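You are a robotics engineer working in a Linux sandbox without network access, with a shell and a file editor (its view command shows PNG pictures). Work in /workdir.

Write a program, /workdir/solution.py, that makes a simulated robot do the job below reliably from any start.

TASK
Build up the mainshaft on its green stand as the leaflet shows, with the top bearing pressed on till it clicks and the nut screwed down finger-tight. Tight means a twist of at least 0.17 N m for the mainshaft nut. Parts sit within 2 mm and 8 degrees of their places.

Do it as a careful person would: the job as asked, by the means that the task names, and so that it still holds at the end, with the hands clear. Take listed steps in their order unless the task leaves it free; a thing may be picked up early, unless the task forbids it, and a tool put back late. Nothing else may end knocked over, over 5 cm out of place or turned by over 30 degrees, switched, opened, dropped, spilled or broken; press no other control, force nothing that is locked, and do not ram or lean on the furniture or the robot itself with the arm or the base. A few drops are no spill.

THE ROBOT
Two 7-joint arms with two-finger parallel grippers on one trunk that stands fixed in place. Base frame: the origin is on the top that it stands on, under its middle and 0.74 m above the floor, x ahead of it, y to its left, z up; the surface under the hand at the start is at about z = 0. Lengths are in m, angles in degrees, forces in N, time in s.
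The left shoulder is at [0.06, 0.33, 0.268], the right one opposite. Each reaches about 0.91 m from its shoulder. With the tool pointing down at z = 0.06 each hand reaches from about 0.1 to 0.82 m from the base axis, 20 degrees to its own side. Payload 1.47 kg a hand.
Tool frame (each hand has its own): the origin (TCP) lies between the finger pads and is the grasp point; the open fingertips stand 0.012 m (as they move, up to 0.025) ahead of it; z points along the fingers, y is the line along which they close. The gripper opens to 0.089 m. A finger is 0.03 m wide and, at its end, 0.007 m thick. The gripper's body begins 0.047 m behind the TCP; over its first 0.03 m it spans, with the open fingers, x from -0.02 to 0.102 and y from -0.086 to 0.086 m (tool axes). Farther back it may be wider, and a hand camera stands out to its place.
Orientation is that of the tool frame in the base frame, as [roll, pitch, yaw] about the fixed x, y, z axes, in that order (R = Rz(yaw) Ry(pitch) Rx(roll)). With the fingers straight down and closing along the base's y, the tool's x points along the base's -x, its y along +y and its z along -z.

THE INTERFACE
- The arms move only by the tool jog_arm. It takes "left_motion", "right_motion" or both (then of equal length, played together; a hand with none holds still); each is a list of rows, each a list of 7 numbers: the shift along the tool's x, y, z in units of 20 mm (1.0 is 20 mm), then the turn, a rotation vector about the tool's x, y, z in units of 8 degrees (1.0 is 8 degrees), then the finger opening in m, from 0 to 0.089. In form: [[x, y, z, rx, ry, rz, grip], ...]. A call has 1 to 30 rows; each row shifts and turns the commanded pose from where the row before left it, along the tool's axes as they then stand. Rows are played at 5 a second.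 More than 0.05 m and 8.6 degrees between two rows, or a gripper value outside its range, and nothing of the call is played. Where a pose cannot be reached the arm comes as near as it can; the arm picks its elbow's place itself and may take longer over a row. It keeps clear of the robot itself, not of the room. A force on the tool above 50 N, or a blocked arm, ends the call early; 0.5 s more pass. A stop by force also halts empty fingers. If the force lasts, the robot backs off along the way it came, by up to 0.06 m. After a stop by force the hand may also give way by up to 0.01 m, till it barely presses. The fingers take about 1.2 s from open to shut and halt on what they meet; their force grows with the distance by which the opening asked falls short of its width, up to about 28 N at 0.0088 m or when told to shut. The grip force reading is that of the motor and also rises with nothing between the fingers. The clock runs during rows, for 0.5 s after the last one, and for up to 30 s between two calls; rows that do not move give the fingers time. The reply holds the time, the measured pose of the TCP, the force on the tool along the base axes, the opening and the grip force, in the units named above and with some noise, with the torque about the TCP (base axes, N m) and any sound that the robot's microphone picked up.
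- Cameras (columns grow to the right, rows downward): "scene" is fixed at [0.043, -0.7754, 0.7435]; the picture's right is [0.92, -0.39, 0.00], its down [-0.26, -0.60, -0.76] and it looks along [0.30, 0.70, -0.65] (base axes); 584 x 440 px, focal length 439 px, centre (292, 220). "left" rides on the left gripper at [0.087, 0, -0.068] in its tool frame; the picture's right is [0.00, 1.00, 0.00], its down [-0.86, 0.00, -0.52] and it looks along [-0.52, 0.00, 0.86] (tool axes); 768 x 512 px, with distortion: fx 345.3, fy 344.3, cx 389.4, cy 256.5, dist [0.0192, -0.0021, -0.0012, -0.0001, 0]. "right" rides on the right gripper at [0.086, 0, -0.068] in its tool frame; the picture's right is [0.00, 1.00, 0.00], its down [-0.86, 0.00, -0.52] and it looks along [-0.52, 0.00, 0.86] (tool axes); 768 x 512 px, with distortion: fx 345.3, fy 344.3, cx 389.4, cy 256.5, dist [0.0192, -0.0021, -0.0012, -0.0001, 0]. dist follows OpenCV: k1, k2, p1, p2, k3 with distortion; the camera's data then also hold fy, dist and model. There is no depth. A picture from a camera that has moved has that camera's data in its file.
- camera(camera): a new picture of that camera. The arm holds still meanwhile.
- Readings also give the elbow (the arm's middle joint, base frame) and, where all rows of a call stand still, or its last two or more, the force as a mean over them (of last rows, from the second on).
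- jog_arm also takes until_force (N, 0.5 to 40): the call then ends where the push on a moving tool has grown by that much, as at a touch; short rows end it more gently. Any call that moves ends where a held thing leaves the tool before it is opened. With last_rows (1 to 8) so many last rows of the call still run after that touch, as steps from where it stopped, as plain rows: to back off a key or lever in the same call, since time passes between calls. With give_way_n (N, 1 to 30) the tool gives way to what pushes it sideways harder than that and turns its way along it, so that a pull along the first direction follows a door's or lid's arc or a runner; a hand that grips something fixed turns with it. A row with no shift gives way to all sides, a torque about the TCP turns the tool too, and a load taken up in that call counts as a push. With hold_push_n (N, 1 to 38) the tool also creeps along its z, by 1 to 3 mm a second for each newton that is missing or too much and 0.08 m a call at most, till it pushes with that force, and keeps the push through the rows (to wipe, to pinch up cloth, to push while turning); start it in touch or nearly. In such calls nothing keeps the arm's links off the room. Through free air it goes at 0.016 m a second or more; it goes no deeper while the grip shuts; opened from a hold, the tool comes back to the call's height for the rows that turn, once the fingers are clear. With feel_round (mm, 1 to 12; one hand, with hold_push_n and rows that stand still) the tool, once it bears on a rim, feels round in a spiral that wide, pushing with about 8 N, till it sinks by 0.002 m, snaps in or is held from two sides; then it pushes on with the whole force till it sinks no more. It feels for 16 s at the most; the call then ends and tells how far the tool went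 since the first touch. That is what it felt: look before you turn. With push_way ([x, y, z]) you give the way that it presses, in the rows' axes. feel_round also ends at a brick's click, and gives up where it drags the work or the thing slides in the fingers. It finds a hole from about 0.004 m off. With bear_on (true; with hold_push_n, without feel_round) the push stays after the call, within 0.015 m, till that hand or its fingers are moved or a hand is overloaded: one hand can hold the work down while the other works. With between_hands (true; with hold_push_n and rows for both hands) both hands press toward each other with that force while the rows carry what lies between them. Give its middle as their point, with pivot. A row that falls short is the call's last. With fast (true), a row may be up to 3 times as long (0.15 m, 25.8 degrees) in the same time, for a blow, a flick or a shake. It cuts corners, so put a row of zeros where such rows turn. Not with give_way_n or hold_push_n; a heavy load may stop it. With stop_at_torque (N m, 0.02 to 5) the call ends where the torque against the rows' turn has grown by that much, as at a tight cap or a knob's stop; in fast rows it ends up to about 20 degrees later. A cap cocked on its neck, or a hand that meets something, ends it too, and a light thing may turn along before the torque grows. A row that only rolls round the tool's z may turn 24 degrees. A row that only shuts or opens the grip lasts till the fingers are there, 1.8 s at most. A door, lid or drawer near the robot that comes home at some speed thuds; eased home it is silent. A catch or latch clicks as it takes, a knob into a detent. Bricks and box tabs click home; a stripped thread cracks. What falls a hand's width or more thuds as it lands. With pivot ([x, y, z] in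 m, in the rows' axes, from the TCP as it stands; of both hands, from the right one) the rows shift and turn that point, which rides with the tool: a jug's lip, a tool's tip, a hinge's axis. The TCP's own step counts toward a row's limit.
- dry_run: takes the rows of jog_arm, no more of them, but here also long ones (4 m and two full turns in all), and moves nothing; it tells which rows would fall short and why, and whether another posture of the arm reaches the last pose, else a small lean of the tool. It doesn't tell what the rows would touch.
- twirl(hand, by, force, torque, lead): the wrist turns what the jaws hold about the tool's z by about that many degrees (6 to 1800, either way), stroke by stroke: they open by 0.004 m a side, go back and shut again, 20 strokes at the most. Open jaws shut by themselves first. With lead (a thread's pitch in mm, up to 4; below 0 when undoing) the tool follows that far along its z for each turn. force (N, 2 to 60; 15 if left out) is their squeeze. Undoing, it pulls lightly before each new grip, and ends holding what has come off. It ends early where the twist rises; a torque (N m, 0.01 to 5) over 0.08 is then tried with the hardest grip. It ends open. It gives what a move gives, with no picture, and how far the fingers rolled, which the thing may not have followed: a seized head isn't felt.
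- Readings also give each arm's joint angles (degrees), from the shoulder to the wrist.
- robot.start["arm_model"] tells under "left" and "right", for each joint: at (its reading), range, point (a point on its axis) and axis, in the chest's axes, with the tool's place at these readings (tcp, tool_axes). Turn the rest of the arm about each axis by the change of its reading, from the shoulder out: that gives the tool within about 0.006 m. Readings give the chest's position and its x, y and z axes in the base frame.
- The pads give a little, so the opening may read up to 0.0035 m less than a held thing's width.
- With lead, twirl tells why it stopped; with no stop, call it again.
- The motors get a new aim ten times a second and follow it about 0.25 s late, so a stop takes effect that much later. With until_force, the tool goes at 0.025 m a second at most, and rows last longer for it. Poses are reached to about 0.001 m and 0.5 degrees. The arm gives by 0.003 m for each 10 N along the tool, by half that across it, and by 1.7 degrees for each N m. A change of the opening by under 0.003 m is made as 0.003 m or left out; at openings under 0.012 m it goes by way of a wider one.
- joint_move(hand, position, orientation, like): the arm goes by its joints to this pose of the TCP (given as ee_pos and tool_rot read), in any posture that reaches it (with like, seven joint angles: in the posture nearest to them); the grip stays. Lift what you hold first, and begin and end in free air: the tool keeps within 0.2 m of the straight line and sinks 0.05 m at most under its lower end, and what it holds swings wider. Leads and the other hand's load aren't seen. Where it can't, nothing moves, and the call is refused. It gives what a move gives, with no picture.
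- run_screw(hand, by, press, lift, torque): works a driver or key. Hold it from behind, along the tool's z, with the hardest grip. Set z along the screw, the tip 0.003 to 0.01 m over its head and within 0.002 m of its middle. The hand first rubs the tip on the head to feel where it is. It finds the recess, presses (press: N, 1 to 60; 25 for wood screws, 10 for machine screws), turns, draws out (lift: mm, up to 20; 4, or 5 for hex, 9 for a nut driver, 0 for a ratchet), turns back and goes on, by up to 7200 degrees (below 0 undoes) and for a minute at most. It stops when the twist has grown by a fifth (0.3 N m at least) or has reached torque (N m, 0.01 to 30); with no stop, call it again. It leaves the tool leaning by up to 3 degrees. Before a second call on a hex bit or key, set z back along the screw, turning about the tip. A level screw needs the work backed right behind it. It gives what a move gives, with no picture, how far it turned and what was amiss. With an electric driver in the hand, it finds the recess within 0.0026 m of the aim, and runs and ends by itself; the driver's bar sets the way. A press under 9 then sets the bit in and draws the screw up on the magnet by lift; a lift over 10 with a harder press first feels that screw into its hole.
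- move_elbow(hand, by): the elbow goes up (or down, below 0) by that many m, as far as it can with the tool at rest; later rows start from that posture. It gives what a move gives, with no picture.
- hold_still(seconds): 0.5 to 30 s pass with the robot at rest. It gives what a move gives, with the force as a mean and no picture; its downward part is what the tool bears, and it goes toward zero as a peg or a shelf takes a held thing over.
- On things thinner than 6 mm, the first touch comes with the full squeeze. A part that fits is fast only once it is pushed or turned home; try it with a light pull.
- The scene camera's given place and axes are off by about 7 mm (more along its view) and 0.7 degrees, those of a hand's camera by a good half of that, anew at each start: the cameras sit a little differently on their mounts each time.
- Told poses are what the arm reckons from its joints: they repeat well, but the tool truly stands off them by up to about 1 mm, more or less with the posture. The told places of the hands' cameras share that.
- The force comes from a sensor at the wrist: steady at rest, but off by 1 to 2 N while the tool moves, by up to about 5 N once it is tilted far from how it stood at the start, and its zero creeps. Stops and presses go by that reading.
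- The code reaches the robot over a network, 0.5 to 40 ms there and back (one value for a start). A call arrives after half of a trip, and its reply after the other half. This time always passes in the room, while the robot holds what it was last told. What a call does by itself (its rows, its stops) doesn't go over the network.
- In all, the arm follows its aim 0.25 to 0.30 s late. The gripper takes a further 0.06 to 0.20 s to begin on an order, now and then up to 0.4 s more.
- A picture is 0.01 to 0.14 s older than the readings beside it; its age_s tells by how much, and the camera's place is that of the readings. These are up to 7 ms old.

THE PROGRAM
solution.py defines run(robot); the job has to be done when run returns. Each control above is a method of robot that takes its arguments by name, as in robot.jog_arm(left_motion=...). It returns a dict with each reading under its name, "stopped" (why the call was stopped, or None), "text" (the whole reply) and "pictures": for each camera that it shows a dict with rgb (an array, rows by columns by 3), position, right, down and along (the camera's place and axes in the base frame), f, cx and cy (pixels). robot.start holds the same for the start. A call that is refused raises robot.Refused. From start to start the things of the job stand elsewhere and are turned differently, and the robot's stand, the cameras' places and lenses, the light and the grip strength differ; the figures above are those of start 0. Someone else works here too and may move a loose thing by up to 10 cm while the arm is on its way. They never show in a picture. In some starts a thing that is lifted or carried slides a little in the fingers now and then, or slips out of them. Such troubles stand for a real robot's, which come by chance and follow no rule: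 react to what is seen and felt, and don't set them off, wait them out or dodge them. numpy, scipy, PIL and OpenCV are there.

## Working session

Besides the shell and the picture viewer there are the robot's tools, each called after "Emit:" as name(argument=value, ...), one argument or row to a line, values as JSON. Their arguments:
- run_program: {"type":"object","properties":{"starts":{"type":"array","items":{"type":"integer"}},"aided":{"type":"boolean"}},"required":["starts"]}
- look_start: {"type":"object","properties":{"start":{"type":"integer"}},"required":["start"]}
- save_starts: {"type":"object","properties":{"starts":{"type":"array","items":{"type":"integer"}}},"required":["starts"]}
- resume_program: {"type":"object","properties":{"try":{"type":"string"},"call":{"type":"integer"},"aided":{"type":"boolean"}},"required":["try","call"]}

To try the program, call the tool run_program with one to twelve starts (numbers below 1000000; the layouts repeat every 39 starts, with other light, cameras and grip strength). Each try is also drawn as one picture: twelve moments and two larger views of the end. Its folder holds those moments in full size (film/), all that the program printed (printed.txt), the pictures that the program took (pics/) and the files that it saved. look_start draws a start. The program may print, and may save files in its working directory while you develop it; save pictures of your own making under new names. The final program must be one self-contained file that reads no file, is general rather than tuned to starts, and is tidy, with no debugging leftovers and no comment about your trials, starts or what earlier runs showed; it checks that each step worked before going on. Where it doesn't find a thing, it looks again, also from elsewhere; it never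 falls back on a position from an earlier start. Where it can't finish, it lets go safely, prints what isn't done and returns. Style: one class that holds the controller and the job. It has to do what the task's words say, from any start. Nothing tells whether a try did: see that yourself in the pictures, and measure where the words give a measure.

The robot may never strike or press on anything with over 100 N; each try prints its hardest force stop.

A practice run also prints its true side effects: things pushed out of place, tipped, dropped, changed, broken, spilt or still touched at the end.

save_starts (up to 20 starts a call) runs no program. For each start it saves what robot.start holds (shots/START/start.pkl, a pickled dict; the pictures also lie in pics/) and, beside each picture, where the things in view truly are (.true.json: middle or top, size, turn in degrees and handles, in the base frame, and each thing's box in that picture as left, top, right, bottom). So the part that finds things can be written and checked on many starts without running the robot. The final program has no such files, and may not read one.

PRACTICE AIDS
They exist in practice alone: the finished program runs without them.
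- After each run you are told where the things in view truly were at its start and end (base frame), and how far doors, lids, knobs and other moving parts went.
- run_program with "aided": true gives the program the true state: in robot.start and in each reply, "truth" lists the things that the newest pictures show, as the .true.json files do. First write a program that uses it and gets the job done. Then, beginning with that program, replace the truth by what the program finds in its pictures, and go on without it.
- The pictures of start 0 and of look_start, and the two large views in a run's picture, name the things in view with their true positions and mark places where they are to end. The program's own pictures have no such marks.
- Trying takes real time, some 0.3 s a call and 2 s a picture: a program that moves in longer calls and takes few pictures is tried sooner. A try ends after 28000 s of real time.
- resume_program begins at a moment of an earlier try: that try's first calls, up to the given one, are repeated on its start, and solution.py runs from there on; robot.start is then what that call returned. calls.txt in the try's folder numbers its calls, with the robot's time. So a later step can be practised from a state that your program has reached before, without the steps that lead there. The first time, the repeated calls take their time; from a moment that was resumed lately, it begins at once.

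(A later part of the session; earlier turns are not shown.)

Emit:
run_program(
  starts=[1319,1321,1333,1330],
)

```text
start 1319: the program ran to its end; ended at 1518 s after 1045 calls; force stops 0; side effects: none; picture: runs/060_start1319/film.png
truly, at the start (base frame, m): copper thrust ring middle [0.248, -0.107, 0.019], turned -89.0 degrees; needle bearing middle [0.429, 0.285, 0.022], turned -124.0 degrees; red-ringed gear middle [0.34, 0.085, 0.022], turned 16.0 degrees; brass synchro ring middle [0.24, 0.12, 0.02], turned -57.0 degrees; synchro hub middle [0.436, -0.211, 0.018], turned -153.0 degrees; grooved shift sleeve middle [0.06, 0.128, 0.012], turned -160.0 degrees; brass synchro ring middle [0.335, -0.191, 0.02], turned -23.0 degrees; needle bearing middle [0.161, -0.264, 0.013], turned 51.0 degrees; blue-ringed gear middle [0.366, 0.003, 0.013], turned 163.0 degrees; yellow-ringed gear middle [0.115, -0.011, 0.009], turned -60.0 degrees; distance sleeve middle [0.207, 0.298, 0.015], turned 99.0 degrees; green-ringed gear middle [0.128, -0.09, 0.008], turned 112.0 degrees; black lock washer middle [0.325, 0.29, 0.019], turned 53.0 degrees; mainshaft bearing middle [0.428, -0.079, 0.016], turned -152.0 degrees; mainshaft nut middle [0.187, -0.004, 0.007], turned 149.0 degrees; mainshaft leaflet middle [0.594, 0.013, 0.133], turned -94.0 degrees
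truly, at the end (base frame, m): needle bearing middle [0.429, 0.285, 0.022], turned -124.0 degrees; red-ringed gear middle [0.279, 0.0, 0.071], turned 34.0 degrees; synchro hub middle [0.28, 0.0, 0.093], turned -150.0 degrees; grooved shift sleeve middle [0.28, 0.0, 0.093], turned 129.0 degrees; brass synchro ring middle [0.28, 0.0, 0.105], turned -23.0 degrees; blue-ringed gear middle [0.366, 0.003, 0.013], turned 163.0 degrees; yellow-ringed gear middle [0.115, -0.011, 0.009], turned -60.0 degrees; green-ringed gear middle [0.128, -0.09, 0.008], turned 112.0 degrees; mainshaft bearing middle [0.428, -0.079, 0.016], turned -152.0 degrees; mainshaft nut middle [0.187, -0.004, 0.007], turned 149.0 degrees; pump cover middle [0.29, 0.58, 0.069], turned -90.0 degrees; flange nut middle [0.29, 0.524, 0.082], turned -90.0 degrees

start 1321: the program ran to its end; ended at 1464 s after 1003 calls; force stops 0; side effects: none; picture: runs/060_start1321/film.png
truly, at the start (base frame, m): copper thrust ring middle [0.264, -0.536, 0.019], turned -93.0 degrees; needle bearing middle [0.316, -0.317, 0.022], turned 75.0 degrees; red-ringed gear middle [0.41, -0.377, 0.013], turned 156.0 degrees; brass synchro ring middle [0.24, -0.28, 0.02], turned -57.0 degrees; synchro hub middle [0.173, -0.457, 0.009], turned -177.0 degrees; grooved shift sleeve middle [0.256, -0.153, 0.021], turned 87.0 degrees; brass synchro ring middle [0.345, -0.626, 0.02], turned -27.0 degrees; needle bearing middle [0.227, -0.636, 0.022], turned 86.0 degrees; blue-ringed gear middle [0.437, -0.705, 0.022], turned -164.0 degrees; yellow-ringed gear middle [0.082, -0.093, 0.009], turned 22.0 degrees; distance sleeve middle [0.458, -0.186, 0.012], turned 133.0 degrees; green-ringed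 gear middle [0.454, -0.458, 0.008], turned -127.0 degrees; black lock washer middle [0.325, -0.11, 0.019], turned 53.0 degrees; mainshaft bearing middle [0.052, -0.626, 0.007], turned -19.0 degrees; mainshaft nut middle [0.372, -0.277, 0.016], turned -169.0 degrees; flange nut middle [0.29, 0.124, 0.082], turned -90.0 degrees
truly, at the end (base frame, m): needle bearing middle [0.316, -0.317, 0.022], turned 75.0 degrees; red-ringed gear middle [0.28, -0.399, 0.071], turned -160.0 degrees; grooved shift sleeve middle [0.28, -0.4, 0.093], turned 3.0 degrees; brass synchro ring middle [0.279, -0.4, 0.105], turned 8.0 degrees; blue-ringed gear middle [0.437, -0.705, 0.022], turned -164.0 degrees; yellow-ringed gear middle [0.082, -0.093, 0.009], turned 22.0 degrees; distance sleeve middle [0.458, -0.186, 0.012], turned 133.0 degrees; green-ringed gear middle [0.454, -0.458, 0.008], turned -127.0 degrees; black lock washer middle [0.325, -0.11, 0.019], turned 53.0 degrees; mainshaft bearing middle [0.052, -0.626, 0.007], turned -19.0 degrees; mainshaft nut middle [0.372, -0.277, 0.016], turned -169.0 degrees; pump cover middle [0.29, 0.18, 0.069], turned -90.0 degrees; brass wear plate middle [0.29, 0.18, 0.055], turned -90.0 degrees; flange nut middle [0.29, 0.124, 0.082], turned -90.0 degrees; right gear board middle [0.345, -0.626, 0.009], turned -93.0 degrees; oil pump leaflet middle [0.619, 0.18, 0.133], turned -90.0 degrees

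start 1333: the program ran to its end; ended at 1406 s after 928 calls; force stops 0; side effects: none; picture: runs/060_start1333/film.png
truly, at the start (base frame, m): copper thrust ring middle [0.192, -0.164, 0.019], turned -91.0 degrees; needle bearing middle [0.311, 0.128, 0.022], turned -25.0 degrees; red-ringed gear middle [0.356, 0.246, 0.022], turned 30.0 degrees; brass synchro ring middle [0.19, 0.07, 0.02], turned -57.0 degrees; synchro hub middle [0.365, -0.208, 0.018], turned 63.0 degrees; grooved shift sleeve middle [0.015, 0.169, 0.012], turned -116.0 degrees; brass synchro ring middle [0.276, -0.25, 0.02], turned -25.0 degrees; needle bearing middle [0.11, -0.164, 0.013], turned 57.0 degrees; yellow-ringed gear middle [0.302, -0.047, 0.013], turned -138.0 degrees; distance sleeve middle [0.093, 0.228, 0.006], turned 111.0 degrees; green-ringed gear middle [0.01, -0.096, 0.008], turned 48.0 degrees; black lock washer middle [0.275, 0.24, 0.019], turned 53.0 degrees; mainshaft bearing middle [0.026, -0.216, 0.007], turned -4.0 degrees; mainshaft nut middle [0.37, -0.092, 0.007], turned -7.0 degrees; mainshaft leaflet middle [0.524, -0.049, 0.133], turned -93.0 degrees; left gear board middle [0.275, 0.155, 0.009], turned -90.0 degrees
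truly, at the end (base frame, m): needle bearing middle [0.311, 0.128, 0.022], turned -25.0 degrees; red-ringed gear middle [0.229, -0.051, 0.071], turned 23.0 degrees; brass synchro ring middle [0.229, -0.051, 0.081], turned -43.0 degrees; synchro hub middle [0.23, -0.05, 0.093], turned 149.0 degrees; grooved shift sleeve middle [0.23, -0.05, 0.093], turned 46.0 degrees; brass synchro ring middle [0.23, -0.05, 0.105], turned -9.0 degrees; needle bearing middle [0.23, -0.05, 0.071], turned 53.0 degrees; blue-ringed gear middle [0.137, -0.455, 0.013], turned -167.0 degrees; yellow-ringed gear middle [0.227, 0.151, 0.018], turned -58.0 degrees; distance sleeve middle [0.093, 0.228, 0.006], turned 111.0 degrees; green-ringed gear middle [0.01, -0.096, 0.008], turned 48.0 degrees; black lock washer middle [0.275, 0.24, 0.019], turned 53.0 degrees; mainshaft bearing middle [0.026, -0.216, 0.007], turned -4.0 degrees; mainshaft nut middle [0.37, -0.092, 0.007], turned -7.0 degrees; pump cover middle [0.24, 0.53, 0.069], turned -90.0 degrees; brass wear plate middle [0.24, 0.53, 0.055], turned -90.0 degrees

start 1330: the program ran to its end; ended at 1727 s after 1113 calls; force stops 0; side effects: none; picture: runs/060_start1330/film.png
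truly, at the start (base frame, m): copper thrust ring middle [0.24, -0.22, 0.019], turned -90.0 degrees; needle bearing middle [0.078, 0.036, 0.013], turned -30.0 degrees; red-ringed gear middle [0.429, 0.189, 0.022], turned 107.0 degrees; brass synchro ring middle [0.25, 0.021, 0.02], turned -59.0 degrees; synchro hub middle [0.136, -0.479, 0.009], turned 108.0 degrees; grooved shift sleeve middle [0.169, -0.12, 0.012], turned 104.0 degrees; brass synchro ring middle [0.325, -0.305, 0.02], turned -24.0 degrees; needle bearing middle [0.286, -0.519, 0.013], turned 174.0 degrees; blue-ringed gear middle [0.103, -0.242, 0.013], turned 83.0 degrees; yellow-ringed gear middle [0.416, -0.078, 0.009], turned -144.0 degrees; distance sleeve middle [0.203, 0.19, 0.011], turned 123.0 degrees; green-ringed gear middle [0.396, -0.181, 0.017], turned 159.0 degrees; black lock washer middle [0.341, 0.188, 0.019], turned 51.0 degrees; mainshaft bearing middle [0.408, -0.434, 0.015], turned -18.0 degrees; mainshaft nut middle [0.451, 0.011, 0.016], turned -106.0 degrees; left gear board middle [0.338, 0.103, 0.009], turned -92.0 degrees
truly, at the end (base frame, m): red-ringed gear middle [0.28, -0.1, 0.071], turned 109.0 degrees; brass synchro ring middle [0.28, -0.1, 0.081], turned -68.0 degrees; synchro hub middle [0.28, -0.1, 0.093], turned -150.0 degrees; grooved shift sleeve middle [0.35, -0.108, 0.018], turned -128.0 degrees; brass synchro ring middle [0.28, -0.1, 0.105], turned 104.0 degrees; needle bearing middle [0.286, -0.519, 0.013], turned 174.0 degrees; blue-ringed gear middle [0.101, -0.243, 0.013], turned 81.0 degrees; yellow-ringed gear middle [0.416, -0.078, 0.009], turned -144.0 degrees; distance sleeve middle [0.203, 0.19, 0.011], turned 123.0 degrees; green-ringed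 gear middle [0.396, -0.181, 0.017], turned 159.0 degrees; black lock washer middle [0.34, 0.188, 0.019], turned 51.0 degrees; mainshaft bearing middle [0.408, -0.434, 0.015], turned -18.0 degrees; mainshaft nut middle [0.451, 0.011, 0.016], turned -106.0 degrees
```

```bash
cd /workdir; ls runs | tail -8; grep -E "COCK|REAL|take off|closed|lower|felt|on shaft|change|Mishap|put down|heard" runs/060_start1330/log.txt | tail -90
```

```text
059_start224
059_start227
059_start229
059_start232
060_start1319
060_start1321
060_start1330
060_start1333
take off right [-0.7  0.  -0.7] -0.73 1.0 [ 75. -16.   2. 134. -38.  91. -49.]
  closed r 275.7 -94.6 110.1  F [-0.3, -1.0, -0.3] 0.07 w 0.0601 28.4 
COCKED
  #47 on shaft 9.3 6.6/0.32 shift [ 277.3 -105.2  102.3] tilt 18 score 0.54
  #48 on shaft 9.3 6.6/0.32 shift [ 277.3 -105.2  102.3] tilt 18 score 0.54
REAL
take off right [-0.7 -0.  -0.7] -0.91 1.27 [ 13.   2.  -1. 124.  40. 107.  35.]
  closed r 287.4 -109.3 116.1  F [1.3, 3.0, 0.1] 0.0 w 0.064 28.2 
Mishap: the shift sleeve does not sit well in the fingers.
  put down pitch 47 r 395.3 -259.9 53.6 TOUCH F [0.0, 0.4, -0.4] 0.01 w 0.0636 27.9 
  closed r 402.9 -244.4 42.8  F [-0.7, -0.3, 0.3] -0.02 w 0.0601 28.0 
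  lower 131.6 -> 130.6 r 280.3 -100.0 164.0  F [-0.5, 0.0, -1.6] 0.01 w 0.0601 28.5 
  #53 on shaft 0.3 1.4/0.65 shift [279.5 -98.5  93.3] tilt 0 score 0.65
  #54 on shaft 0.3 1.4/0.65 shift [279.5 -98.5  93.3] tilt 0 score 0.65
COCKING shift
take off right [-0.7 -0.  -0.7] -0.73 1.05 [ 46.  11.  -0. 101.   1. 115.   1.]
  closed r 283.9 -94.6 110.2  F [-0.3, -0.3, 0.1] 0.01 w 0.0587 27.7 
   ['heard: thud'] 880.0
COCKED
  #57 on shaft 0.7 2.1/0.16 shift [282.2 -98.3  93.7] tilt 10 score 0.21
  #58 on shaft 0.7 2.1/0.16 shift [282.2 -98.3  93.7] tilt 10 score 0.21
take off right [-0.8 -0.1 -0.7] -0.86 1.29 [ 83. -19.   2. 143. -51.  90. -49.]
  closed r 273.8 -93.6 108.5  F [-0.2, -1.3, 0.1] 0.15 w 0.0475 0.3 
  #59 on shaft -2.1 0.2/0.15 shift [280.3 -99.5  90.9] tilt 2 score 0.15
  #60 on shaft -2.1 0.2/0.15 shift [280.3 -99.5  90.9] tilt 2 score 0.15
  closed r 325.1 -305.0 38.7  F [-0.5, -0.1, 0.3] -0.01 w 0.0499 28.1 
  lower 144.4 -> 144.6 r 279.7 -100.1 165.3  F [-0.7, -0.2, -0.3] 0.0 w 0.0499 27.7 
  #64 on shaft 0.2 6.9/0.05 brass [ 283.8 -105.4  105.2] tilt 14 score 0.74
  #65 on shaft 0.2 6.9/0.05 brass [ 283.8 -105.4  105.2] tilt 14 score 0.74
REAL
take off right [-0.8  0.  -0.6] -0.91 1.08 [  4. -17.  -1. 144.  54.  94.  45.]
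  closed r 290.0 -116.7 127.1  F [-1.3, 0.6, 0.5] -0.09 w 0.0488 26.5 
   ['heard: thud'] 1012.9
Mishap: the brass synchro ring slipped out of the fingers.
  closed l 149.6 -223.2 27.4 stopped in row 1 (left hand): the held thing left the tool; the commanded pose is now the measured one F [0.0, 0.8, 3.3] 0.03 w 0.0376 0.2 
  closed l 156.4 -242.6 28.9  F [0.7, 0.8, 1.5] 0.08 w 0.0495 28.1 
Mishap: the brass synchro ring slipped out of the fingers.
  closed r 159.6 -247.0 28.0  F [-0.3, 0.2, 1.0] 0.0 w 0.0504 27.7 
  lower 137.2 -> 137.6 r 278.6 -101.0 164.8  F [-0.6, -0.4, -0.1] 0.02 w 0.0504 27.4 
  #79 on shaft 1.1 2.7/0.77 brass [278.7 -97.5 106.1] tilt 1 score 0.77
  #80 on shaft 1.1 2.7/0.77 brass [278.7 -97.5 106.1] tilt 1 score 0.77
REAL
take off right [-0.8 -0.  -0.7] -0.73 0.88 [ 29.   3.  -0. 112.  22. 107.  27.]
  closed r 285.8 -97.3 132.0  F [-0.8, 0.4, 0.5] 0.03 w 0.0488 26.4 
  lower 100.0 -> 103.7 r 289.2 -96.5 132.0 TOUCH F [-0.6, -0.2, 1.1] 0.02 w 0.0488 26.9 
  #82 on shaft 2.0 0.3/0.76 brass [280.7 -99.2 107. ] tilt 1 score 0.76
  #83 on shaft 2.0 0.3/0.76 brass [280.7 -99.2 107. ] tilt 1 score 0.76
COCKING brass
take off right [-0.7 -0.  -0.7] -0.73 0.86 [ 17. -18.  -1. 136.  39.  89.  50.]
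  closed r 286.2 -103.8 132.9  F [-1.1, 0.4, 0.4] -0.04 w 0.0488 27.7 
COCKED
  #85 on shaft 0.5 6.1/-0.15 brass [286.2 -97.5 105.5] tilt 20 score 0.78
  #86 on shaft 0.5 6.1/-0.15 brass [286.2 -97.5 105.5] tilt 20 score 0.78
REAL
take off right [-0.7  0.1 -0.7] -0.91 1.92 [ 38.  27.   0.  88.  10. 130.  10.]
  closed r 297.4 -91.1 127.7  F [-0.5, -0.1, 0.6] 0.02 w 0.0499 27.5 
Mishap: the brass synchro ring slipped out of the fingers.
change brass 0.325 [0.504, 0.325]
  #88 on shaft 1.1 5.6/0.22 brass [ 285.5 -101.9  106.1] tilt 20 score 0.78
  #89 on shaft 1.1 5.6/0.22 brass [ 285.5 -101.9  106.1] tilt 20 score 0.78
REAL
take off right [-0.7 -0.1 -0.7] -0.91 1.84 [  8.  -6.  -1. 133.  47. 101.  40.]
  closed r 293.9 -110.3 128.0  F [-2.0, -0.5, 1.0] -0.06 w 0.0376 0.1 
  #90 on shaft 0.6 7.4/0.13 brass [286.7 -95.5 105.6] tilt 11 score 0.76
  #91 on shaft 0.6 7.4/0.13 brass [286.7 -95.5 105.6] tilt 11 score 0.76
REAL
take off right [-0.8  0.  -0.7] -0.86 1.12 [ 39.  22.   0.  91.   9. 125.  10.]
  closed r 296.7 -89.8 129.0  F [-0.2, -0.6, 0.7] -0.02 w 0.0504 28.5 
Mishap: the brass synchro ring slipped out of the fingers.
change brass 0.241 [0.619, 0.241]
  #93 on shaft 0.8 7.4/-0.01 brass [ 276.4 -105.6  105.8] tilt 11 score 0.78
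  #94 on shaft 0.8 7.4/-0.01 brass [ 276.4 -105.6  105.8] tilt 11 score 0.78
REAL
take off right [-0.8 -0.  -0.5] -0.73 1.58 [ 52.   9.   0. 103.  -7. 114.  -8.]
  closed r 280.3 -99.6 131.6  F [-0.4, -0.7, 0.4] 0.02 w 0.0495 27.9 
  lower 100.0 -> 102.7 r 289.2 -92.1 130.5 TOUCH F [-0.8, -0.4, 0.8] 0.04 w 0.0495 28.1 
  #96 on shaft 0.8 0.6/0.73 brass [280.9 -99.8 105.8] tilt 1 score 0.73
  #97 on shaft 0.8 0.6/0.73 brass [280.9 -99.8 105.8] tilt 1 score 0.73
COCKING brass
take off right [-0.7  0.  -0.7] -0.73 0.83 [ 24.  -3.  -1. 119.  28. 102.  35.]
  closed r 288.1 -101.4 131.4  F [-0.8, 0.0, 0.5] -0.01 w 0.0493 26.3 
COCKED
  #99 on shaft 0.8 3.5/0.72 brass [ 277.4 -101.2  105.8] tilt 4 score 0.79
  #100 on shaft 0.8 3.5/0.72 brass [ 277.4 -101.2  105.8] tilt 4 score 0.79
take off right [-0.8 -0.  -0.7] -0.8 1.01 [ 82. -35.   2. 154. -53.  79. -62.]
  closed r 268.5 -98.8 131.3  F [-0.4, -1.2, 0.2] 0.14 w 0.0488 27.3 
  lower 100.0 -> 104.3 r 277.9 -93.6 132.6 TOUCH F [-0.6, -1.3, 0.3] 0.12 w 0.0488 27.1 
  #102 on shaft 2.0 0.3/0.78 brass [280.3 -99.2 107. ] tilt 1 score 0.78
  #103 on shaft 2.0 0.3/0.78 brass [280.3 -99.2 107. ] tilt 1 score 0.78
Mishap: enough.
```

```bash
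cd /workdir; wc -l src/*; cat src/e_job*
```

```text
   145 src/a_head.py
   346 src/b_motion.py
   174 src/c1_views.py
    78 src/c2_calib.py
   113 src/c3_fit.py
   401 src/c4_find.py
   126 src/d_grasp.py
   513 src/e_job.py
  1896 total

    # ------------------------------------------------------------ handling parts

    def way_in(self, plan):
        """The posture at which a plan is entered: its start, or one farther back where that is close by the stand."""
        hand, backs = plan.hand, plan.back + np.arange(0, 0.16, 0.03)
        places, axes = plan.place + backs[:, None] * plan.way, np.tile(plan.axes, (len(backs), 1, 1))
        balls, radii = self.hand_balls(hand, places, axes, self.arms[hand].opening)
        room = np.minimum((self.post_distance(balls, self.stand_posts()) - radii).min(axis=1), 0.02)
        q, valid = self.solve(hand, places, axes, np.tile(plan.hover, (len(backs), 1)))
        best = np.argmax(room - np.cumsum(~valid | (self.clearance(hand, q, plan.opening) < 0.003)))
        return q[best] if best else plan.hover

    def go_to(self, plans, purpose):
        """Takes a hand to the start of the first of these plans that works, and returns that plan."""
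        tried = []
        for plan in plans:
            hand = plan.hand
            if len(tried) < 12 and all(old.hand != hand or np.abs(plan.hover - old.hover).max() > 25
                                       or abs(plan.axes[2, 0] - old.axes[2, 0]) > 0.1 for old in tried):
                tried.append(plan)
                other, entry = HANDS[hand == "left"], self.way_in(plan)
                there = (self.arms[other].held is not None or self.park(other)) and self.travel(hand, entry)
                self.arms[hand].way_out = None
                self.check_hold(hand)
                if there and self.can_follow(hand, self.rows(hand, plan.place, plan.axes, plan.opening, 0.01)):
                    self.arms[hand].way_out = self.arms[hand].aim
                    if entry is not plan.hover:
                        print("far entry", entry.round())  # DEBUG
                        opening = plan.opening if self.arms[hand].held is None else None
                        self.move(hand, opening=opening)
                        self.move(hand, plan.place + plan.back * plan.way, plan.axes, stride=0.02)
                    return plan
                print("no way", there, hand, plan.hover.round())  # DEBUG
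        raise RuntimeError(f"no way was found to {purpose}")

    def withdraw(self, hand):
        """Takes the hand straight back to where it came in from."""
        arm = self.arms[hand]
        if arm.way_out is not None:
            self.move(hand, arm.way_out[0], stride=0.025)
            arm.way_out = None

    def holds(self, hand):
        """Whether the fingers are shut on something as wide as the held part."""
        width = KINDS[self.arms[hand].held.kind].width
        return self.state[hand + "_grasp_force"] > 10 and abs(self.state[hand + "_gripper_width"] - width) < 0.0045

    def check_hold(self, hand):
        held = self.arms[hand].held
        if held is not None and not self.holds(hand):
            raise RuntimeError(f"the {KINDS[held.kind].name} slipped out of the fingers")

    def let_go(self, hand, spare=0.012):
        arm = self.arms[hand]
        self.move(hand, opening=KINDS[arm.held.kind].width + spare)
        arm.held = None

    def approach(self, plan, part):
        """Closes in on a part under the camera's eye; returns the grasp, or None where the plan no longer fits."""
        kind = KINDS[part.kind]
        for back, doubts in ((0.035, (0.002, 0.004, 0.006, 0.009, 0.009)), (0.012, (0.001, 0.002, 0.004))):
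            before = part.centre
            self.sight(plan.hand, part, doubts)
            pose = self.grasp_pose(part, plan.yaw, plan.pitch, plan.spare)
            if (pose is None or np.linalg.norm(part.centre - before) > 1.2 * doubts[-1] + 0.001
                    or np.linalg.norm(pose.place - plan.place) > 0.008 or np.abs(pose.axes - plan.axes).max() > 0.15):
                return None
            above = pose.place + (back + kind.height - kind.hold) * plan.way
            if not self.move(plan.hand, above, pose.axes, plan.opening, stride=0.025, until_force=8):
                return None
        return pose

    def close_on(self, hand, part, pose):
        """Feels its way down round the part and shuts the fingers; tells whether they hold it."""
        kind, arm = KINDS[part.kind], self.arms[hand]
        growth = self.tip_reach(kind.width) - self.tip_reach(arm.opening)
        flat = self.thin(part) and self.supports(part)[1] > -0.003
        if not self.move(hand, pose.place - flat * (growth + 0.004) * UP, stride=0.01, until_force=5):
            self.report("touch %.1f" % (1000 * (arm.aim[0][2] - pose.place[2])), hand)  # DEBUG
            if self.pose(hand)[0][2] > pose.place[2] + 0.004:
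                return False
            self.move(hand, arm.aim[0] + (growth + 0.0005) * UP)
        self.move(hand, opening=kind.width - 0.012)
        place, axes = self.pose(hand)
        axis = self.unit(axes.T @ part.axis * (1, 0, 1))
        flipped = axis[2] > 0.36 * axis[0]
        arm.held = Record(kind=UPTURNED.get(part.kind, part.kind) if flipped else part.kind,
                          centre=axes.T @ (part.centre - place) * (1, 0, 1),
                          axis=-axis if flipped else axis, mark=axes.T @ part.mark)
        self.report("closed", hand)  # DEBUG
        return self.holds(hand)

    def take(self, part):
        """Picks a part up from the bench; returns the hand that holds it."""
        name, missed = KINDS[part.kind].name, []
        for _ in range(5):
            plans = self.grasp_plans(part) or self.make_room(part)
            plans.sort(key=lambda plan: plan.cost + sum(abs(plan.axes[:, 1] @ way) > 0.95 for way in missed))
            plan = self.go_to(plans, "the " + name)
            hand, arm = plan.hand, self.arms[plan.hand]
            print("plan", hand, plan.yaw, plan.pitch, plan.spare, round(plan.cost, 2), plan.hover.round())  # DEBUG
            pose = self.approach(plan, part)
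            missed += [plan.axes[:, 1]] if pose or self.state["stopped"] else []
            if (pose and self.close_on(hand, part, pose)
                    and self.move(hand, arm.aim[0] + 0.02 * plan.way, stride=0.01) and self.holds(hand)):
                self.parts = [other for other in self.parts if other is not part]
                self.withdraw(hand)
                self.check_hold(hand)
                return hand
            if arm.held is not None:
                print(f"The grip on the {name} did not hold.")
                self.move(hand, pose.place, stride=0.01, until_force=3)
                self.let_go(hand, plan.spare)
            self.withdraw(hand)
        self.refuted.append((part.kind, part.centre))
        raise RuntimeError(f"the {name} could not be picked up")

    def make_room(self, part):
        """Moves a part's nearest neighbours away till the fingers can get at it; returns the ways to take it."""
        def gap(other):
            widths = KINDS[part.kind].width + KINDS[other.kind].width
            return np.linalg.norm((other.centre - part.centre)[:2]) - widths / 2

        for other in sorted(self.parts, key=gap):
            if other is not part and gap(other) < 0.03 and self.grasp_plans(other):
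                self.put_down(self.take(other))
                if plans := self.grasp_plans(part):
                    return plans
        self.refuted.append((part.kind, part.centre))
        return []

    def put_down(self, hand):
        """Stands the held part on a bare place from which it can be taken to the shaft."""
        arm, held = self.arms[hand], self.arms[hand].held
        kind = KINDS[held.kind]
        pitch = np.degrees(np.arctan2(-held.axis[0], -held.axis[2]))
        spots = self.bare[self.post_distance(self.bare, self.part_posts()) > 0.035]
        detour = (np.linalg.norm((spots - arm.aim[0])[:, :2], axis=1)
                  + 2 * np.abs(np.linalg.norm(spots[:, :2] - self.stand, axis=1) - 0.2))
        for spot in spots[np.argsort(detour)]:
            part = Record(kind=held.kind, centre=np.r_[spot[:2], self.ground_height(spot[None])[0] + kind.height / 2],
                          axis=UP, mark=AHEAD, score=1.0)
            poses = [Record(place=part.centre + 0.008 * UP - axes @ held.centre, axes=axes, cost=0.0)
                     for axes in (self.down(yaw, np.clip(pitch, -60, 22)) for yaw in range(0, 360, 20))]
            self.free_ahead = 0.0
            plans = self.reach_plans(hand, poses, kind.width + 0.012, wrists=(0, -70, 70), way=UP)
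            if plans and plans[0].cost < 1.5 and any(plan.pitch == 0 and plan.cost < 1.2
                                                     for plan in self.grasp_plans(part)
                                                     if self.arms[plan.hand].over_shaft):
                break
        else:
            raise RuntimeError(f"there is no room to put the {kind.name} down")
        plan = self.go_to(plans, f"put the {kind.name} down")
        self.move(hand, plan.place + 0.015 * UP, plan.axes, stride=0.02)
        self.move(hand, plan.place - 0.014 * UP, stride=0.002, until_force=3)
        self.report("put down pitch %.0f" % pitch, hand)  # DEBUG
        self.move(hand, arm.aim[0] + 0.001 * UP)
        flat = arm.aim[1] @ (0, 1, 0)
        part.mark = self.unit(np.cross(flat, UP))
        self.let_go(hand)
        self.withdraw(hand)
        self.parts.append(part)

    def turn_over(self, giver):
        """Passes the held part to the other hand, which takes it crosswise from its other side; returns that hand."""
        taker, held = HANDS[giver == "left"], self.arms[giver].held
        name, way = self.upright(held.kind), self.arms[taker].side * LEFT
        kind, lay, middle = KINDS[name], self.swing(UP, way), np.array([0.3, 0.0, 0.42])
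        search = dict(swivels=(0, -30, 30), wrists=(-90, 90))
        poses = [Record(place=middle + lay @ pose.place, axes=lay @ pose.axes, cost=0.0)
                 for pose in self.level_poses(held, np.zeros(3), range(0, 360, 30))]
        offer = self.go_to(self.reach_plans(giver, poses, kind.width, back=0.0, way=way, **search),
                           f"turn the {kind.name} over")
        across, spare = np.cross(way, offer.axes[:, 1]), 0.026
        place = middle + (kind.height / 2 - kind.hold - self.tip_reach(kind.width)) * way
        poses = [Record(place=place, axes=np.c_[np.cross(y, way), y, way], cost=0.0) for y in (across, -across)]
        plan = self.go_to(self.reach_plans(taker, poses, WIDE, back=0.13, way=-way, **search),
                          f"take the {kind.name} over")
        self.check_hold(giver)
        self.move(taker, place - 0.04 * way, opening=kind.width + spare)
        self.move(taker, place, stride=0.01, until_force=5)
        self.report("at handover", taker)  # DEBUG
        self.move(taker, opening=kind.width - 0.012)
        self.report("handed", taker)  # DEBUG
        self.arms[taker].held = Record(kind=name, centre=plan.axes.T @ (middle - self.pose(taker)[0]) * (1, 0, 1),
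                                       axis=-UP, mark=LEFT)
        if not self.holds(taker):
            self.let_go(taker, spare)
            self.withdraw(taker)
            raise RuntimeError(f"the {kind.name} could not be turned over")
        self.let_go(giver, spare)
        self.withdraw(taker)
        self.check_hold(taker)
        return taker

    # ------------------------------------------------------------ work at the shaft

    def on_shaft(self, hand, underside, axes=None):
        """Where the TCP stands when the held part is on the shaft with its underside at this height."""
        arm = self.arms[hand]
        axes = arm.aim[1] if axes is None else axes
        return np.r_[arm.shaft, underside + KINDS[arm.held.kind].height / 2] - axes @ arm.held.centre

    def underside(self, hand):
        """The height of the held part's underside."""
        place, axes = self.pose(hand)
        held = self.arms[hand].held
        return (place + axes @ held.centre)[2] - KINDS[held.kind].height / 2

    @staticmethod
    def deepest(held, seat):
        """The lowest height to which the palm and the box behind it let a held part's underside go down the shaft."""
        lean, slope = -held.axis[0], -held.axis[2]
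        (palm_x, _, palm_z), (box_x, _, box_z) = held.centre - [(-0.02, 0, -PALM), BOX_BALLS[0][:3]]
        if palm_z * lean - palm_x * slope < 0.016:
            room = min((palm_z - 0.008 * abs(lean)) / slope - 0.004, 0.07)
        elif box_z * lean - box_x * slope < 0.035:
            room = box_z * slope + box_x * lean - 0.015
        else:
            room = SHAFT_TOP
        return max(seat - 0.002, SHAFT_TOP - room - KINDS[held.kind].height / 2)

    def hang_over_shaft(self, hand, seat):
        """Brings the held part over the shaft, level and centred; tells whether its hold allows that."""
        arm, held = self.arms[hand], self.arms[hand].held
        for _ in range(3):
            low = self.deepest(held, seat) + KINDS[held.kind].height / 2
            plans = self.shaft_plans(hand, held, low) if arm.over_shaft and -0.92 < held.axis[0] < 0.53 else []
            if not plans:
                return False
            self.go_to(plans, "the shaft")
            centre, axis = held.centre, held.axis
            self.measure_held(hand)
            if np.linalg.norm(held.centre - centre) < 0.005 and self.angle(held.axis, axis) < 5:
                break
        axes = self.swing(arm.aim[1] @ held.axis, UP) @ arm.aim[1]
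        self.move_exactly(hand, self.on_shaft(hand, SHAFT_TOP + 0.004, axes), axes)
        self.check_hold(hand)
        return True

    def centre_by_touch(self, hand):
        """Touches the shaft's thread with four sides of the held part's bore, and takes the middle."""
        arm, held = self.arms[hand], self.arms[hand].held
        play = min(ring[0] for ring in SHAPES[held.kind][0]) / 1000 - 0.008 - 0.0015 * (held.kind in SPLINED)
        if play < 0.002:
            return True
        if not self.move(hand, self.on_shaft(hand, 0.191), stride=0.005, until_force=4):
            return False
        across = arm.aim[1][:, 1]
        for way in (np.cross(across, UP), across):
            middle, touches = self.on_shaft(hand, 0.191), []
            for side in (way, -way):
                self.move(hand, middle + max(play - 0.003, 0) * side, stride=0.01)
                if self.move(hand, middle + (play + 0.005) * side, stride=0.0008, until_force=2.5):
                    return False
                self.check_hold(hand)
                touches.append((self.pose(hand)[0] - middle) @ way)
                self.report("gauge %.2f" % (touches[-1] * 1000), hand)  # DEBUG
            print("    GAUGE %s %s shift %.2f play %.2f/%.2f" % (held.kind, hand, 500 * sum(touches), 500 * (touches[0] - touches[1]), play * 1000))  # DEBUG
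            arm.shaft = arm.shaft + 0.4 * np.mean(touches) * way[:2]
            held.centre = held.centre - 0.6 * np.mean(touches) * (arm.aim[1].T @ way)
        self.move(hand, self.on_shaft(hand, 0.191), stride=0.01)
        return True

    def lower(self, hand, seat):
        """Lowers the held part as far as the palm allows, or till it touches; tells whether it is past all steps."""
        held = self.arms[hand].held
        deepest = self.deepest(held, seat)
        self.move(hand, self.on_shaft(hand, deepest), stride=0.0025, until_force=4)
        self.report(f"lower {deepest*1000:.1f} -> {self.underside(hand)*1000:.1f}", hand)  # DEBUG
        self.check_hold(hand)
        if deepest < 0.12:
            return self.underside(hand) < max(seat + 0.0045, deepest + 0.0015)
        slack = 0.009 if held.kind == "washer" else 0.004
        return self.underside(hand) < max(CATCHES.get(held.kind, seat), SPLINE_TOP - 0.012) + slack

    def mesh_splines(self, hand, seat):
        """Feels at three angles how deep the part sinks on the pointed splines, and turns it to the gaps."""
        first, heights, gap = self.arms[hand].aim[1], [self.underside(hand)], 0.0
        for attempt, twist in enumerate((20, -20, 0, 3, -3)):
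            if attempt == 2:
                gap = np.degrees(np.angle(-np.array(heights) @ np.exp(2j * np.pi * np.array([0, 1, -1]) / 3))) / 6
            self.move(hand, self.on_shaft(hand, SPLINE_TOP + 0.004))
            axes = self.turn(UP, gap + twist) @ first
            self.move_exactly(hand, self.on_shaft(hand, SPLINE_TOP + 0.004, axes), axes)
            if self.lower(hand, seat):
                return True
            heights.append(self.underside(hand))
        return False

    def feel_in(self, hand, seat):
        """Lets the held part feel for the shaft's middle where it has caught on a step."""
        arm, height = self.arms[hand], self.underside(hand)
        self.push(hand, 4, 3, feel_round=3, push_way=(arm.aim[1].T @ -UP).tolist())
        self.report(f"felt -> {self.underside(hand)*1000:.1f}", hand)  # DEBUG
        self.check_hold(hand)
        if self.underside(hand) < height - 0.002:
            arm.held.centre += arm.aim[1].T @ ((self.on_shaft(hand, 0) - arm.aim[0]) * (1, 1, 0))
        return self.lower(hand, seat)

    def lead_down(self, hand, seat):
        """Leads the held part from over the shaft past its steps; tells whether it got there."""
        name, self.sounds = self.arms[hand].held.kind, ""
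        if not self.centre_by_touch(hand):
            return False
        if seat <= SPLINE_TOP:
            self.move_exactly(hand, self.on_shaft(hand, 0.19 if name == "bearing" else SPLINE_TOP + 0.003))
        self.peek(hand)  # DEBUG
        through = self.lower(hand, seat)
        for _ in range(2):
            if not through and name in SPLINED and self.underside(hand) < SPLINE_TOP + 0.005:
                through = self.mesh_splines(hand, seat)
            if not through:
                through = self.feel_in(hand, seat)
        if through and SHAPES[name][0][0][0] > 15:
            self.move_exactly(hand, self.on_shaft(hand, self.underside(hand)))
            self.peek(hand)  # DEBUG
        return through

    def slip_on(self, hand, seat):
        """Slips the held part onto the shaft, or else puts it down for a better hold."""
        if self.arms[hand].held.kind in UPTURNED.values():
            hand = self.turn_over(hand)
        for _ in range(3):
            if not self.hang_over_shaft(hand, seat):
                break
            if self.lead_down(hand, seat):
                self.on_the_shaft = True
                self.let_go(hand)
                self.withdraw(hand)
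                return
            self.withdraw(hand)
        self.put_down(hand)

    def hand_at_shaft(self, opening):
        """Brings an empty hand over the shaft with its fingers straight down, and returns it."""
        hands = sorted((hand for hand in HANDS if self.arms[hand].over_shaft), key=self.parked)
        plan = self.go_to([plan for hand in hands for plan in self.shaft_plans(hand, EMPTY, 0.185)[:20]], "the shaft")
        self.move_exactly(plan.hand, np.r_[self.arms[plan.hand].shaft, SHAFT_TOP + 0.035], plan.axes)
        self.move(plan.hand, opening=opening)
        return plan.hand

    def take_off(self, part):
        """Takes hold of a part that has stuck on the shaft and lifts it off; returns the hand, or None.

        Deep down the hand has to lean, so that the palm passes the shaft; it can then lead the part to its seat.
        """
        kind, done = KINDS[part.kind], STEPS[:len(STEPS) - len(self.needed)]
        floor = max([STEPS[0][1]] + [seat + top / 1000 for name, seat in done for _, outer, _, top in SHAPES[name][0]
                                     if outer / 1000 > kind.width / 2 - 0.0015])
        depth = min(kind.height / 2 + 0.003, 0.007)
        corner = np.r_[part.centre[:2], max(part.centre[2] - depth, floor + 0.0015)]
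        opening, poses = min(kind.width + 0.026, WIDE), []
        for yaw in range(0, 360, 15):
            for pitch in (0, 41, 47, 53, 59, 65):
                axes = self.down(yaw, pitch)
                lean = self.angle(part.axis, -axes[:, 2])
                if lean < 64:
                    inset = max(pitch - 50, 0) / 6000
                    place = corner - axes @ (0.014 * (pitch > 0), 0, self.tip_reach(kind.width) - inset)
                    cost = (pitch > 0) * (0.5 + max(lean - 48, 3 * (48 - lean)) / 20) + 6 * abs(axes[:, 1] @ part.axis)
                    poses.append(Record(place=place, axes=axes, cost=cost))
        back = SHAFT_TOP + 0.03 - part.centre[2] + kind.height / 2
        plans = [plan for hand in HANDS if self.arms[hand].over_shaft
                 for plan in self.reach_plans(hand, poses, opening, part, (0, -30, 30), (0, -70, 70), back, way=UP)]
        plan = self.go_to(sorted(plans, key=lambda plan: plan.cost), f"the {kind.name} on the shaft")
        hand, arm = plan.hand, self.arms[plan.hand]
        print("take off", hand, (plan.axes.T @ part.axis).round(2), plan.axes[2, 0].round(2), round(plan.cost, 2), plan.hover.round())  # DEBUG
        self.move(hand, opening=opening)
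        if (self.close_on(hand, part, plan)
                and self.move(hand, arm.way_out[0], stride=0.005, until_force=12) and self.holds(hand)):
            self.on_the_shaft = False
            return hand
        if arm.held is not None:
            self.let_go(hand)
        self.withdraw(hand)
        return None

    def press_bearing(self):
        """Presses the bearing with both fingertips; tells whether it has clicked home."""
        hand = self.hand_at_shaft(0.023)
        arm = self.arms[hand]
        top = CATCHES["bearing"] + KINDS["bearing"].height + self.tip_reach(arm.opening)
        self.move(hand, np.r_[arm.shaft, top - 0.008], stride=0.005, until_force=5)
        self.report("on bearing", hand)  # DEBUG
        on_bearing = self.pose(hand)[0][2] < top + 0.004
        for force in (26, 33):
            if on_bearing and "snap" not in self.sounds:
                self.push(hand, force, 15)
                self.report("pressed", hand)  # DEBUG
        for _ in range(2):
            self.move(hand, arm.aim[0] + 0.008 * UP)
        self.withdraw(hand)
        return "snap" in self.sounds

    def tighten_nut(self, nut):
        """Screws the nut down; tells whether it has come tight."""
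        kind = KINDS["nut"]
        hand = self.hand_at_shaft(kind.width + 0.014)
        arm = self.arms[hand]
        height = np.clip(nut.centre[2] - kind.height / 2, STEPS[-1][1], CATCHES["nut"]) + kind.hold
        self.move(hand, np.r_[arm.shaft, height + self.tip_reach(kind.width)], stride=0.01, until_force=5)
        tight = False
        for _ in range(5):
            self.note(self.robot.twirl(hand=hand, by=1080, lead=NUT_PITCH, torque=NUT_TORQUE, force=20))
            self.report("twirl", hand)  # DEBUG
            tight = "torque" in (self.state["stopped"] or "")
            arm.aim = self.pose(hand)
            self.move(hand, opening=kind.width + 0.014)
            axes = self.chain(hand, np.r_[self.joints(hand)[:6], 0])[3][0]
            if tight or not self.move(hand, np.r_[arm.shaft, arm.aim[0][2]], self.swing(axes[:, 2], -UP) @ axes):
                break
        self.withdraw(hand)
        return tight

    def see_home(self, name, seat):
        """Makes sure that the part on the shaft has got to its seat; else takes it off and tries anew.

        A bearing that slides down to its seat but will not click there is upside down.
        """
        part = self.find_on_shaft(name, seat)
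        seated = home = self.sits(part, CATCHES.get(name, seat))
        if seated and name in CATCHES:
            home = self.press_bearing() if name == "bearing" else self.tighten_nut(part)
            part = self.find_on_shaft(name, seat)
            if home and not self.sits(part, seat):
                raise RuntimeError(f"the {KINDS[name].name} is not down on its seat")
        if home:
            self.last_look = part.views
            return True
        print(f"The {KINDS[name].name} does not sit right and is taken off again.")
        hand = self.take_off(part)
        if hand is not None:
            self.slip_on(self.turn_over(hand) if seated and name == "bearing" else hand, seat)
        return False

    # ------------------------------------------------------------------- the job

    def fetch(self, name):
        """Picks up a part of this kind; returns the hand that holds it."""
        found = [part for part in self.parts if self.upright(part.kind) == name]
        if not found:
            raise RuntimeError(f"the {KINDS[name].name} was not found")
        return self.take(max(found, key=lambda part: part.score))

    def clear_stand(self):
        """Moves away parts that lie so near the shaft that the stack would hang over them."""
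        for part in list(self.parts):
            if np.linalg.norm(part.centre[:2] - self.stand) < 0.075:
                self.put_down(self.take(part))

    def do_step(self, name, seat):
        """Does one step of the leaflet, taking it up again where an earlier attempt broke off."""
        if self.on_the_shaft is None:
            self.on_the_shaft = self.has_landed(name, seat)
        if not self.surveyed and not self.on_the_shaft:
            self.survey()
        if not self.stack_top and not self.on_the_shaft:
            self.last_look = self.shaft_views()
            self.clear_stand()
        for _ in range(6):
            if not self.on_the_shaft:
                self.slip_on(self.fetch(name), seat)
            if self.on_the_shaft and self.see_home(name, seat):
                self.stack_top, self.on_the_shaft = max(self.stack_top, seat + KINDS[name].height), False
                self.needed.remove(name)
                return
        raise RuntimeError(f"the {KINDS[name].name} does not go onto its seat")

    def recover(self):
        """Frees both hands safely after a mishap."""
        for hand, arm in self.arms.items():
            arm.aim = self.pose(hand)
            if arm.held is not None:
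                aside = np.linalg.norm(arm.aim[0][:2] - self.stand)
                if self.holds(hand) and (aside > 0.03 or self.underside(hand) > SHAFT_TOP - 0.003):
                    self.withdraw(hand)
                    with suppress(*self.failures):
                        self.put_down(hand)
            if arm.held is not None:
                if np.linalg.norm(self.pose(hand)[0][:2] - self.stand) < 0.06:
                    self.on_the_shaft = None
                elif self.holds(hand):
                    arm.way_out = arm.aim
                    self.move(hand, arm.aim[0] * (1, 1, 0), stride=0.01, until_force=3)
                self.let_go(hand)
            self.withdraw(hand)
        self.surveyed = False

    def build(self):
        """Goes through the leaflet's steps and folds the arms away."""
        while self.needed and self.mishaps < 7:
            name, seat = STEPS[-len(self.needed)]
            print("==", name, self.state["time"])  # DEBUG
            try:
                self.do_step(name, seat)
                self.mishaps = 0
            except self.failures as why:
                if not isinstance(why, RuntimeError): print(__import__("traceback").format_exc())  # DEBUG
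                print(f"Mishap: {why}.")
                self.mishaps += 1
                self.recover()
        for hand in HANDS:
            self.park(hand)
        if self.needed:
            print("Not done: " + ", ".join(KINDS[name].name for name in self.needed) + ".")
        else:
            print("The mainshaft is built up, with the bearing pressed home and the nut tight.")


def run(robot):
    MainshaftBuilder(robot).build()
```

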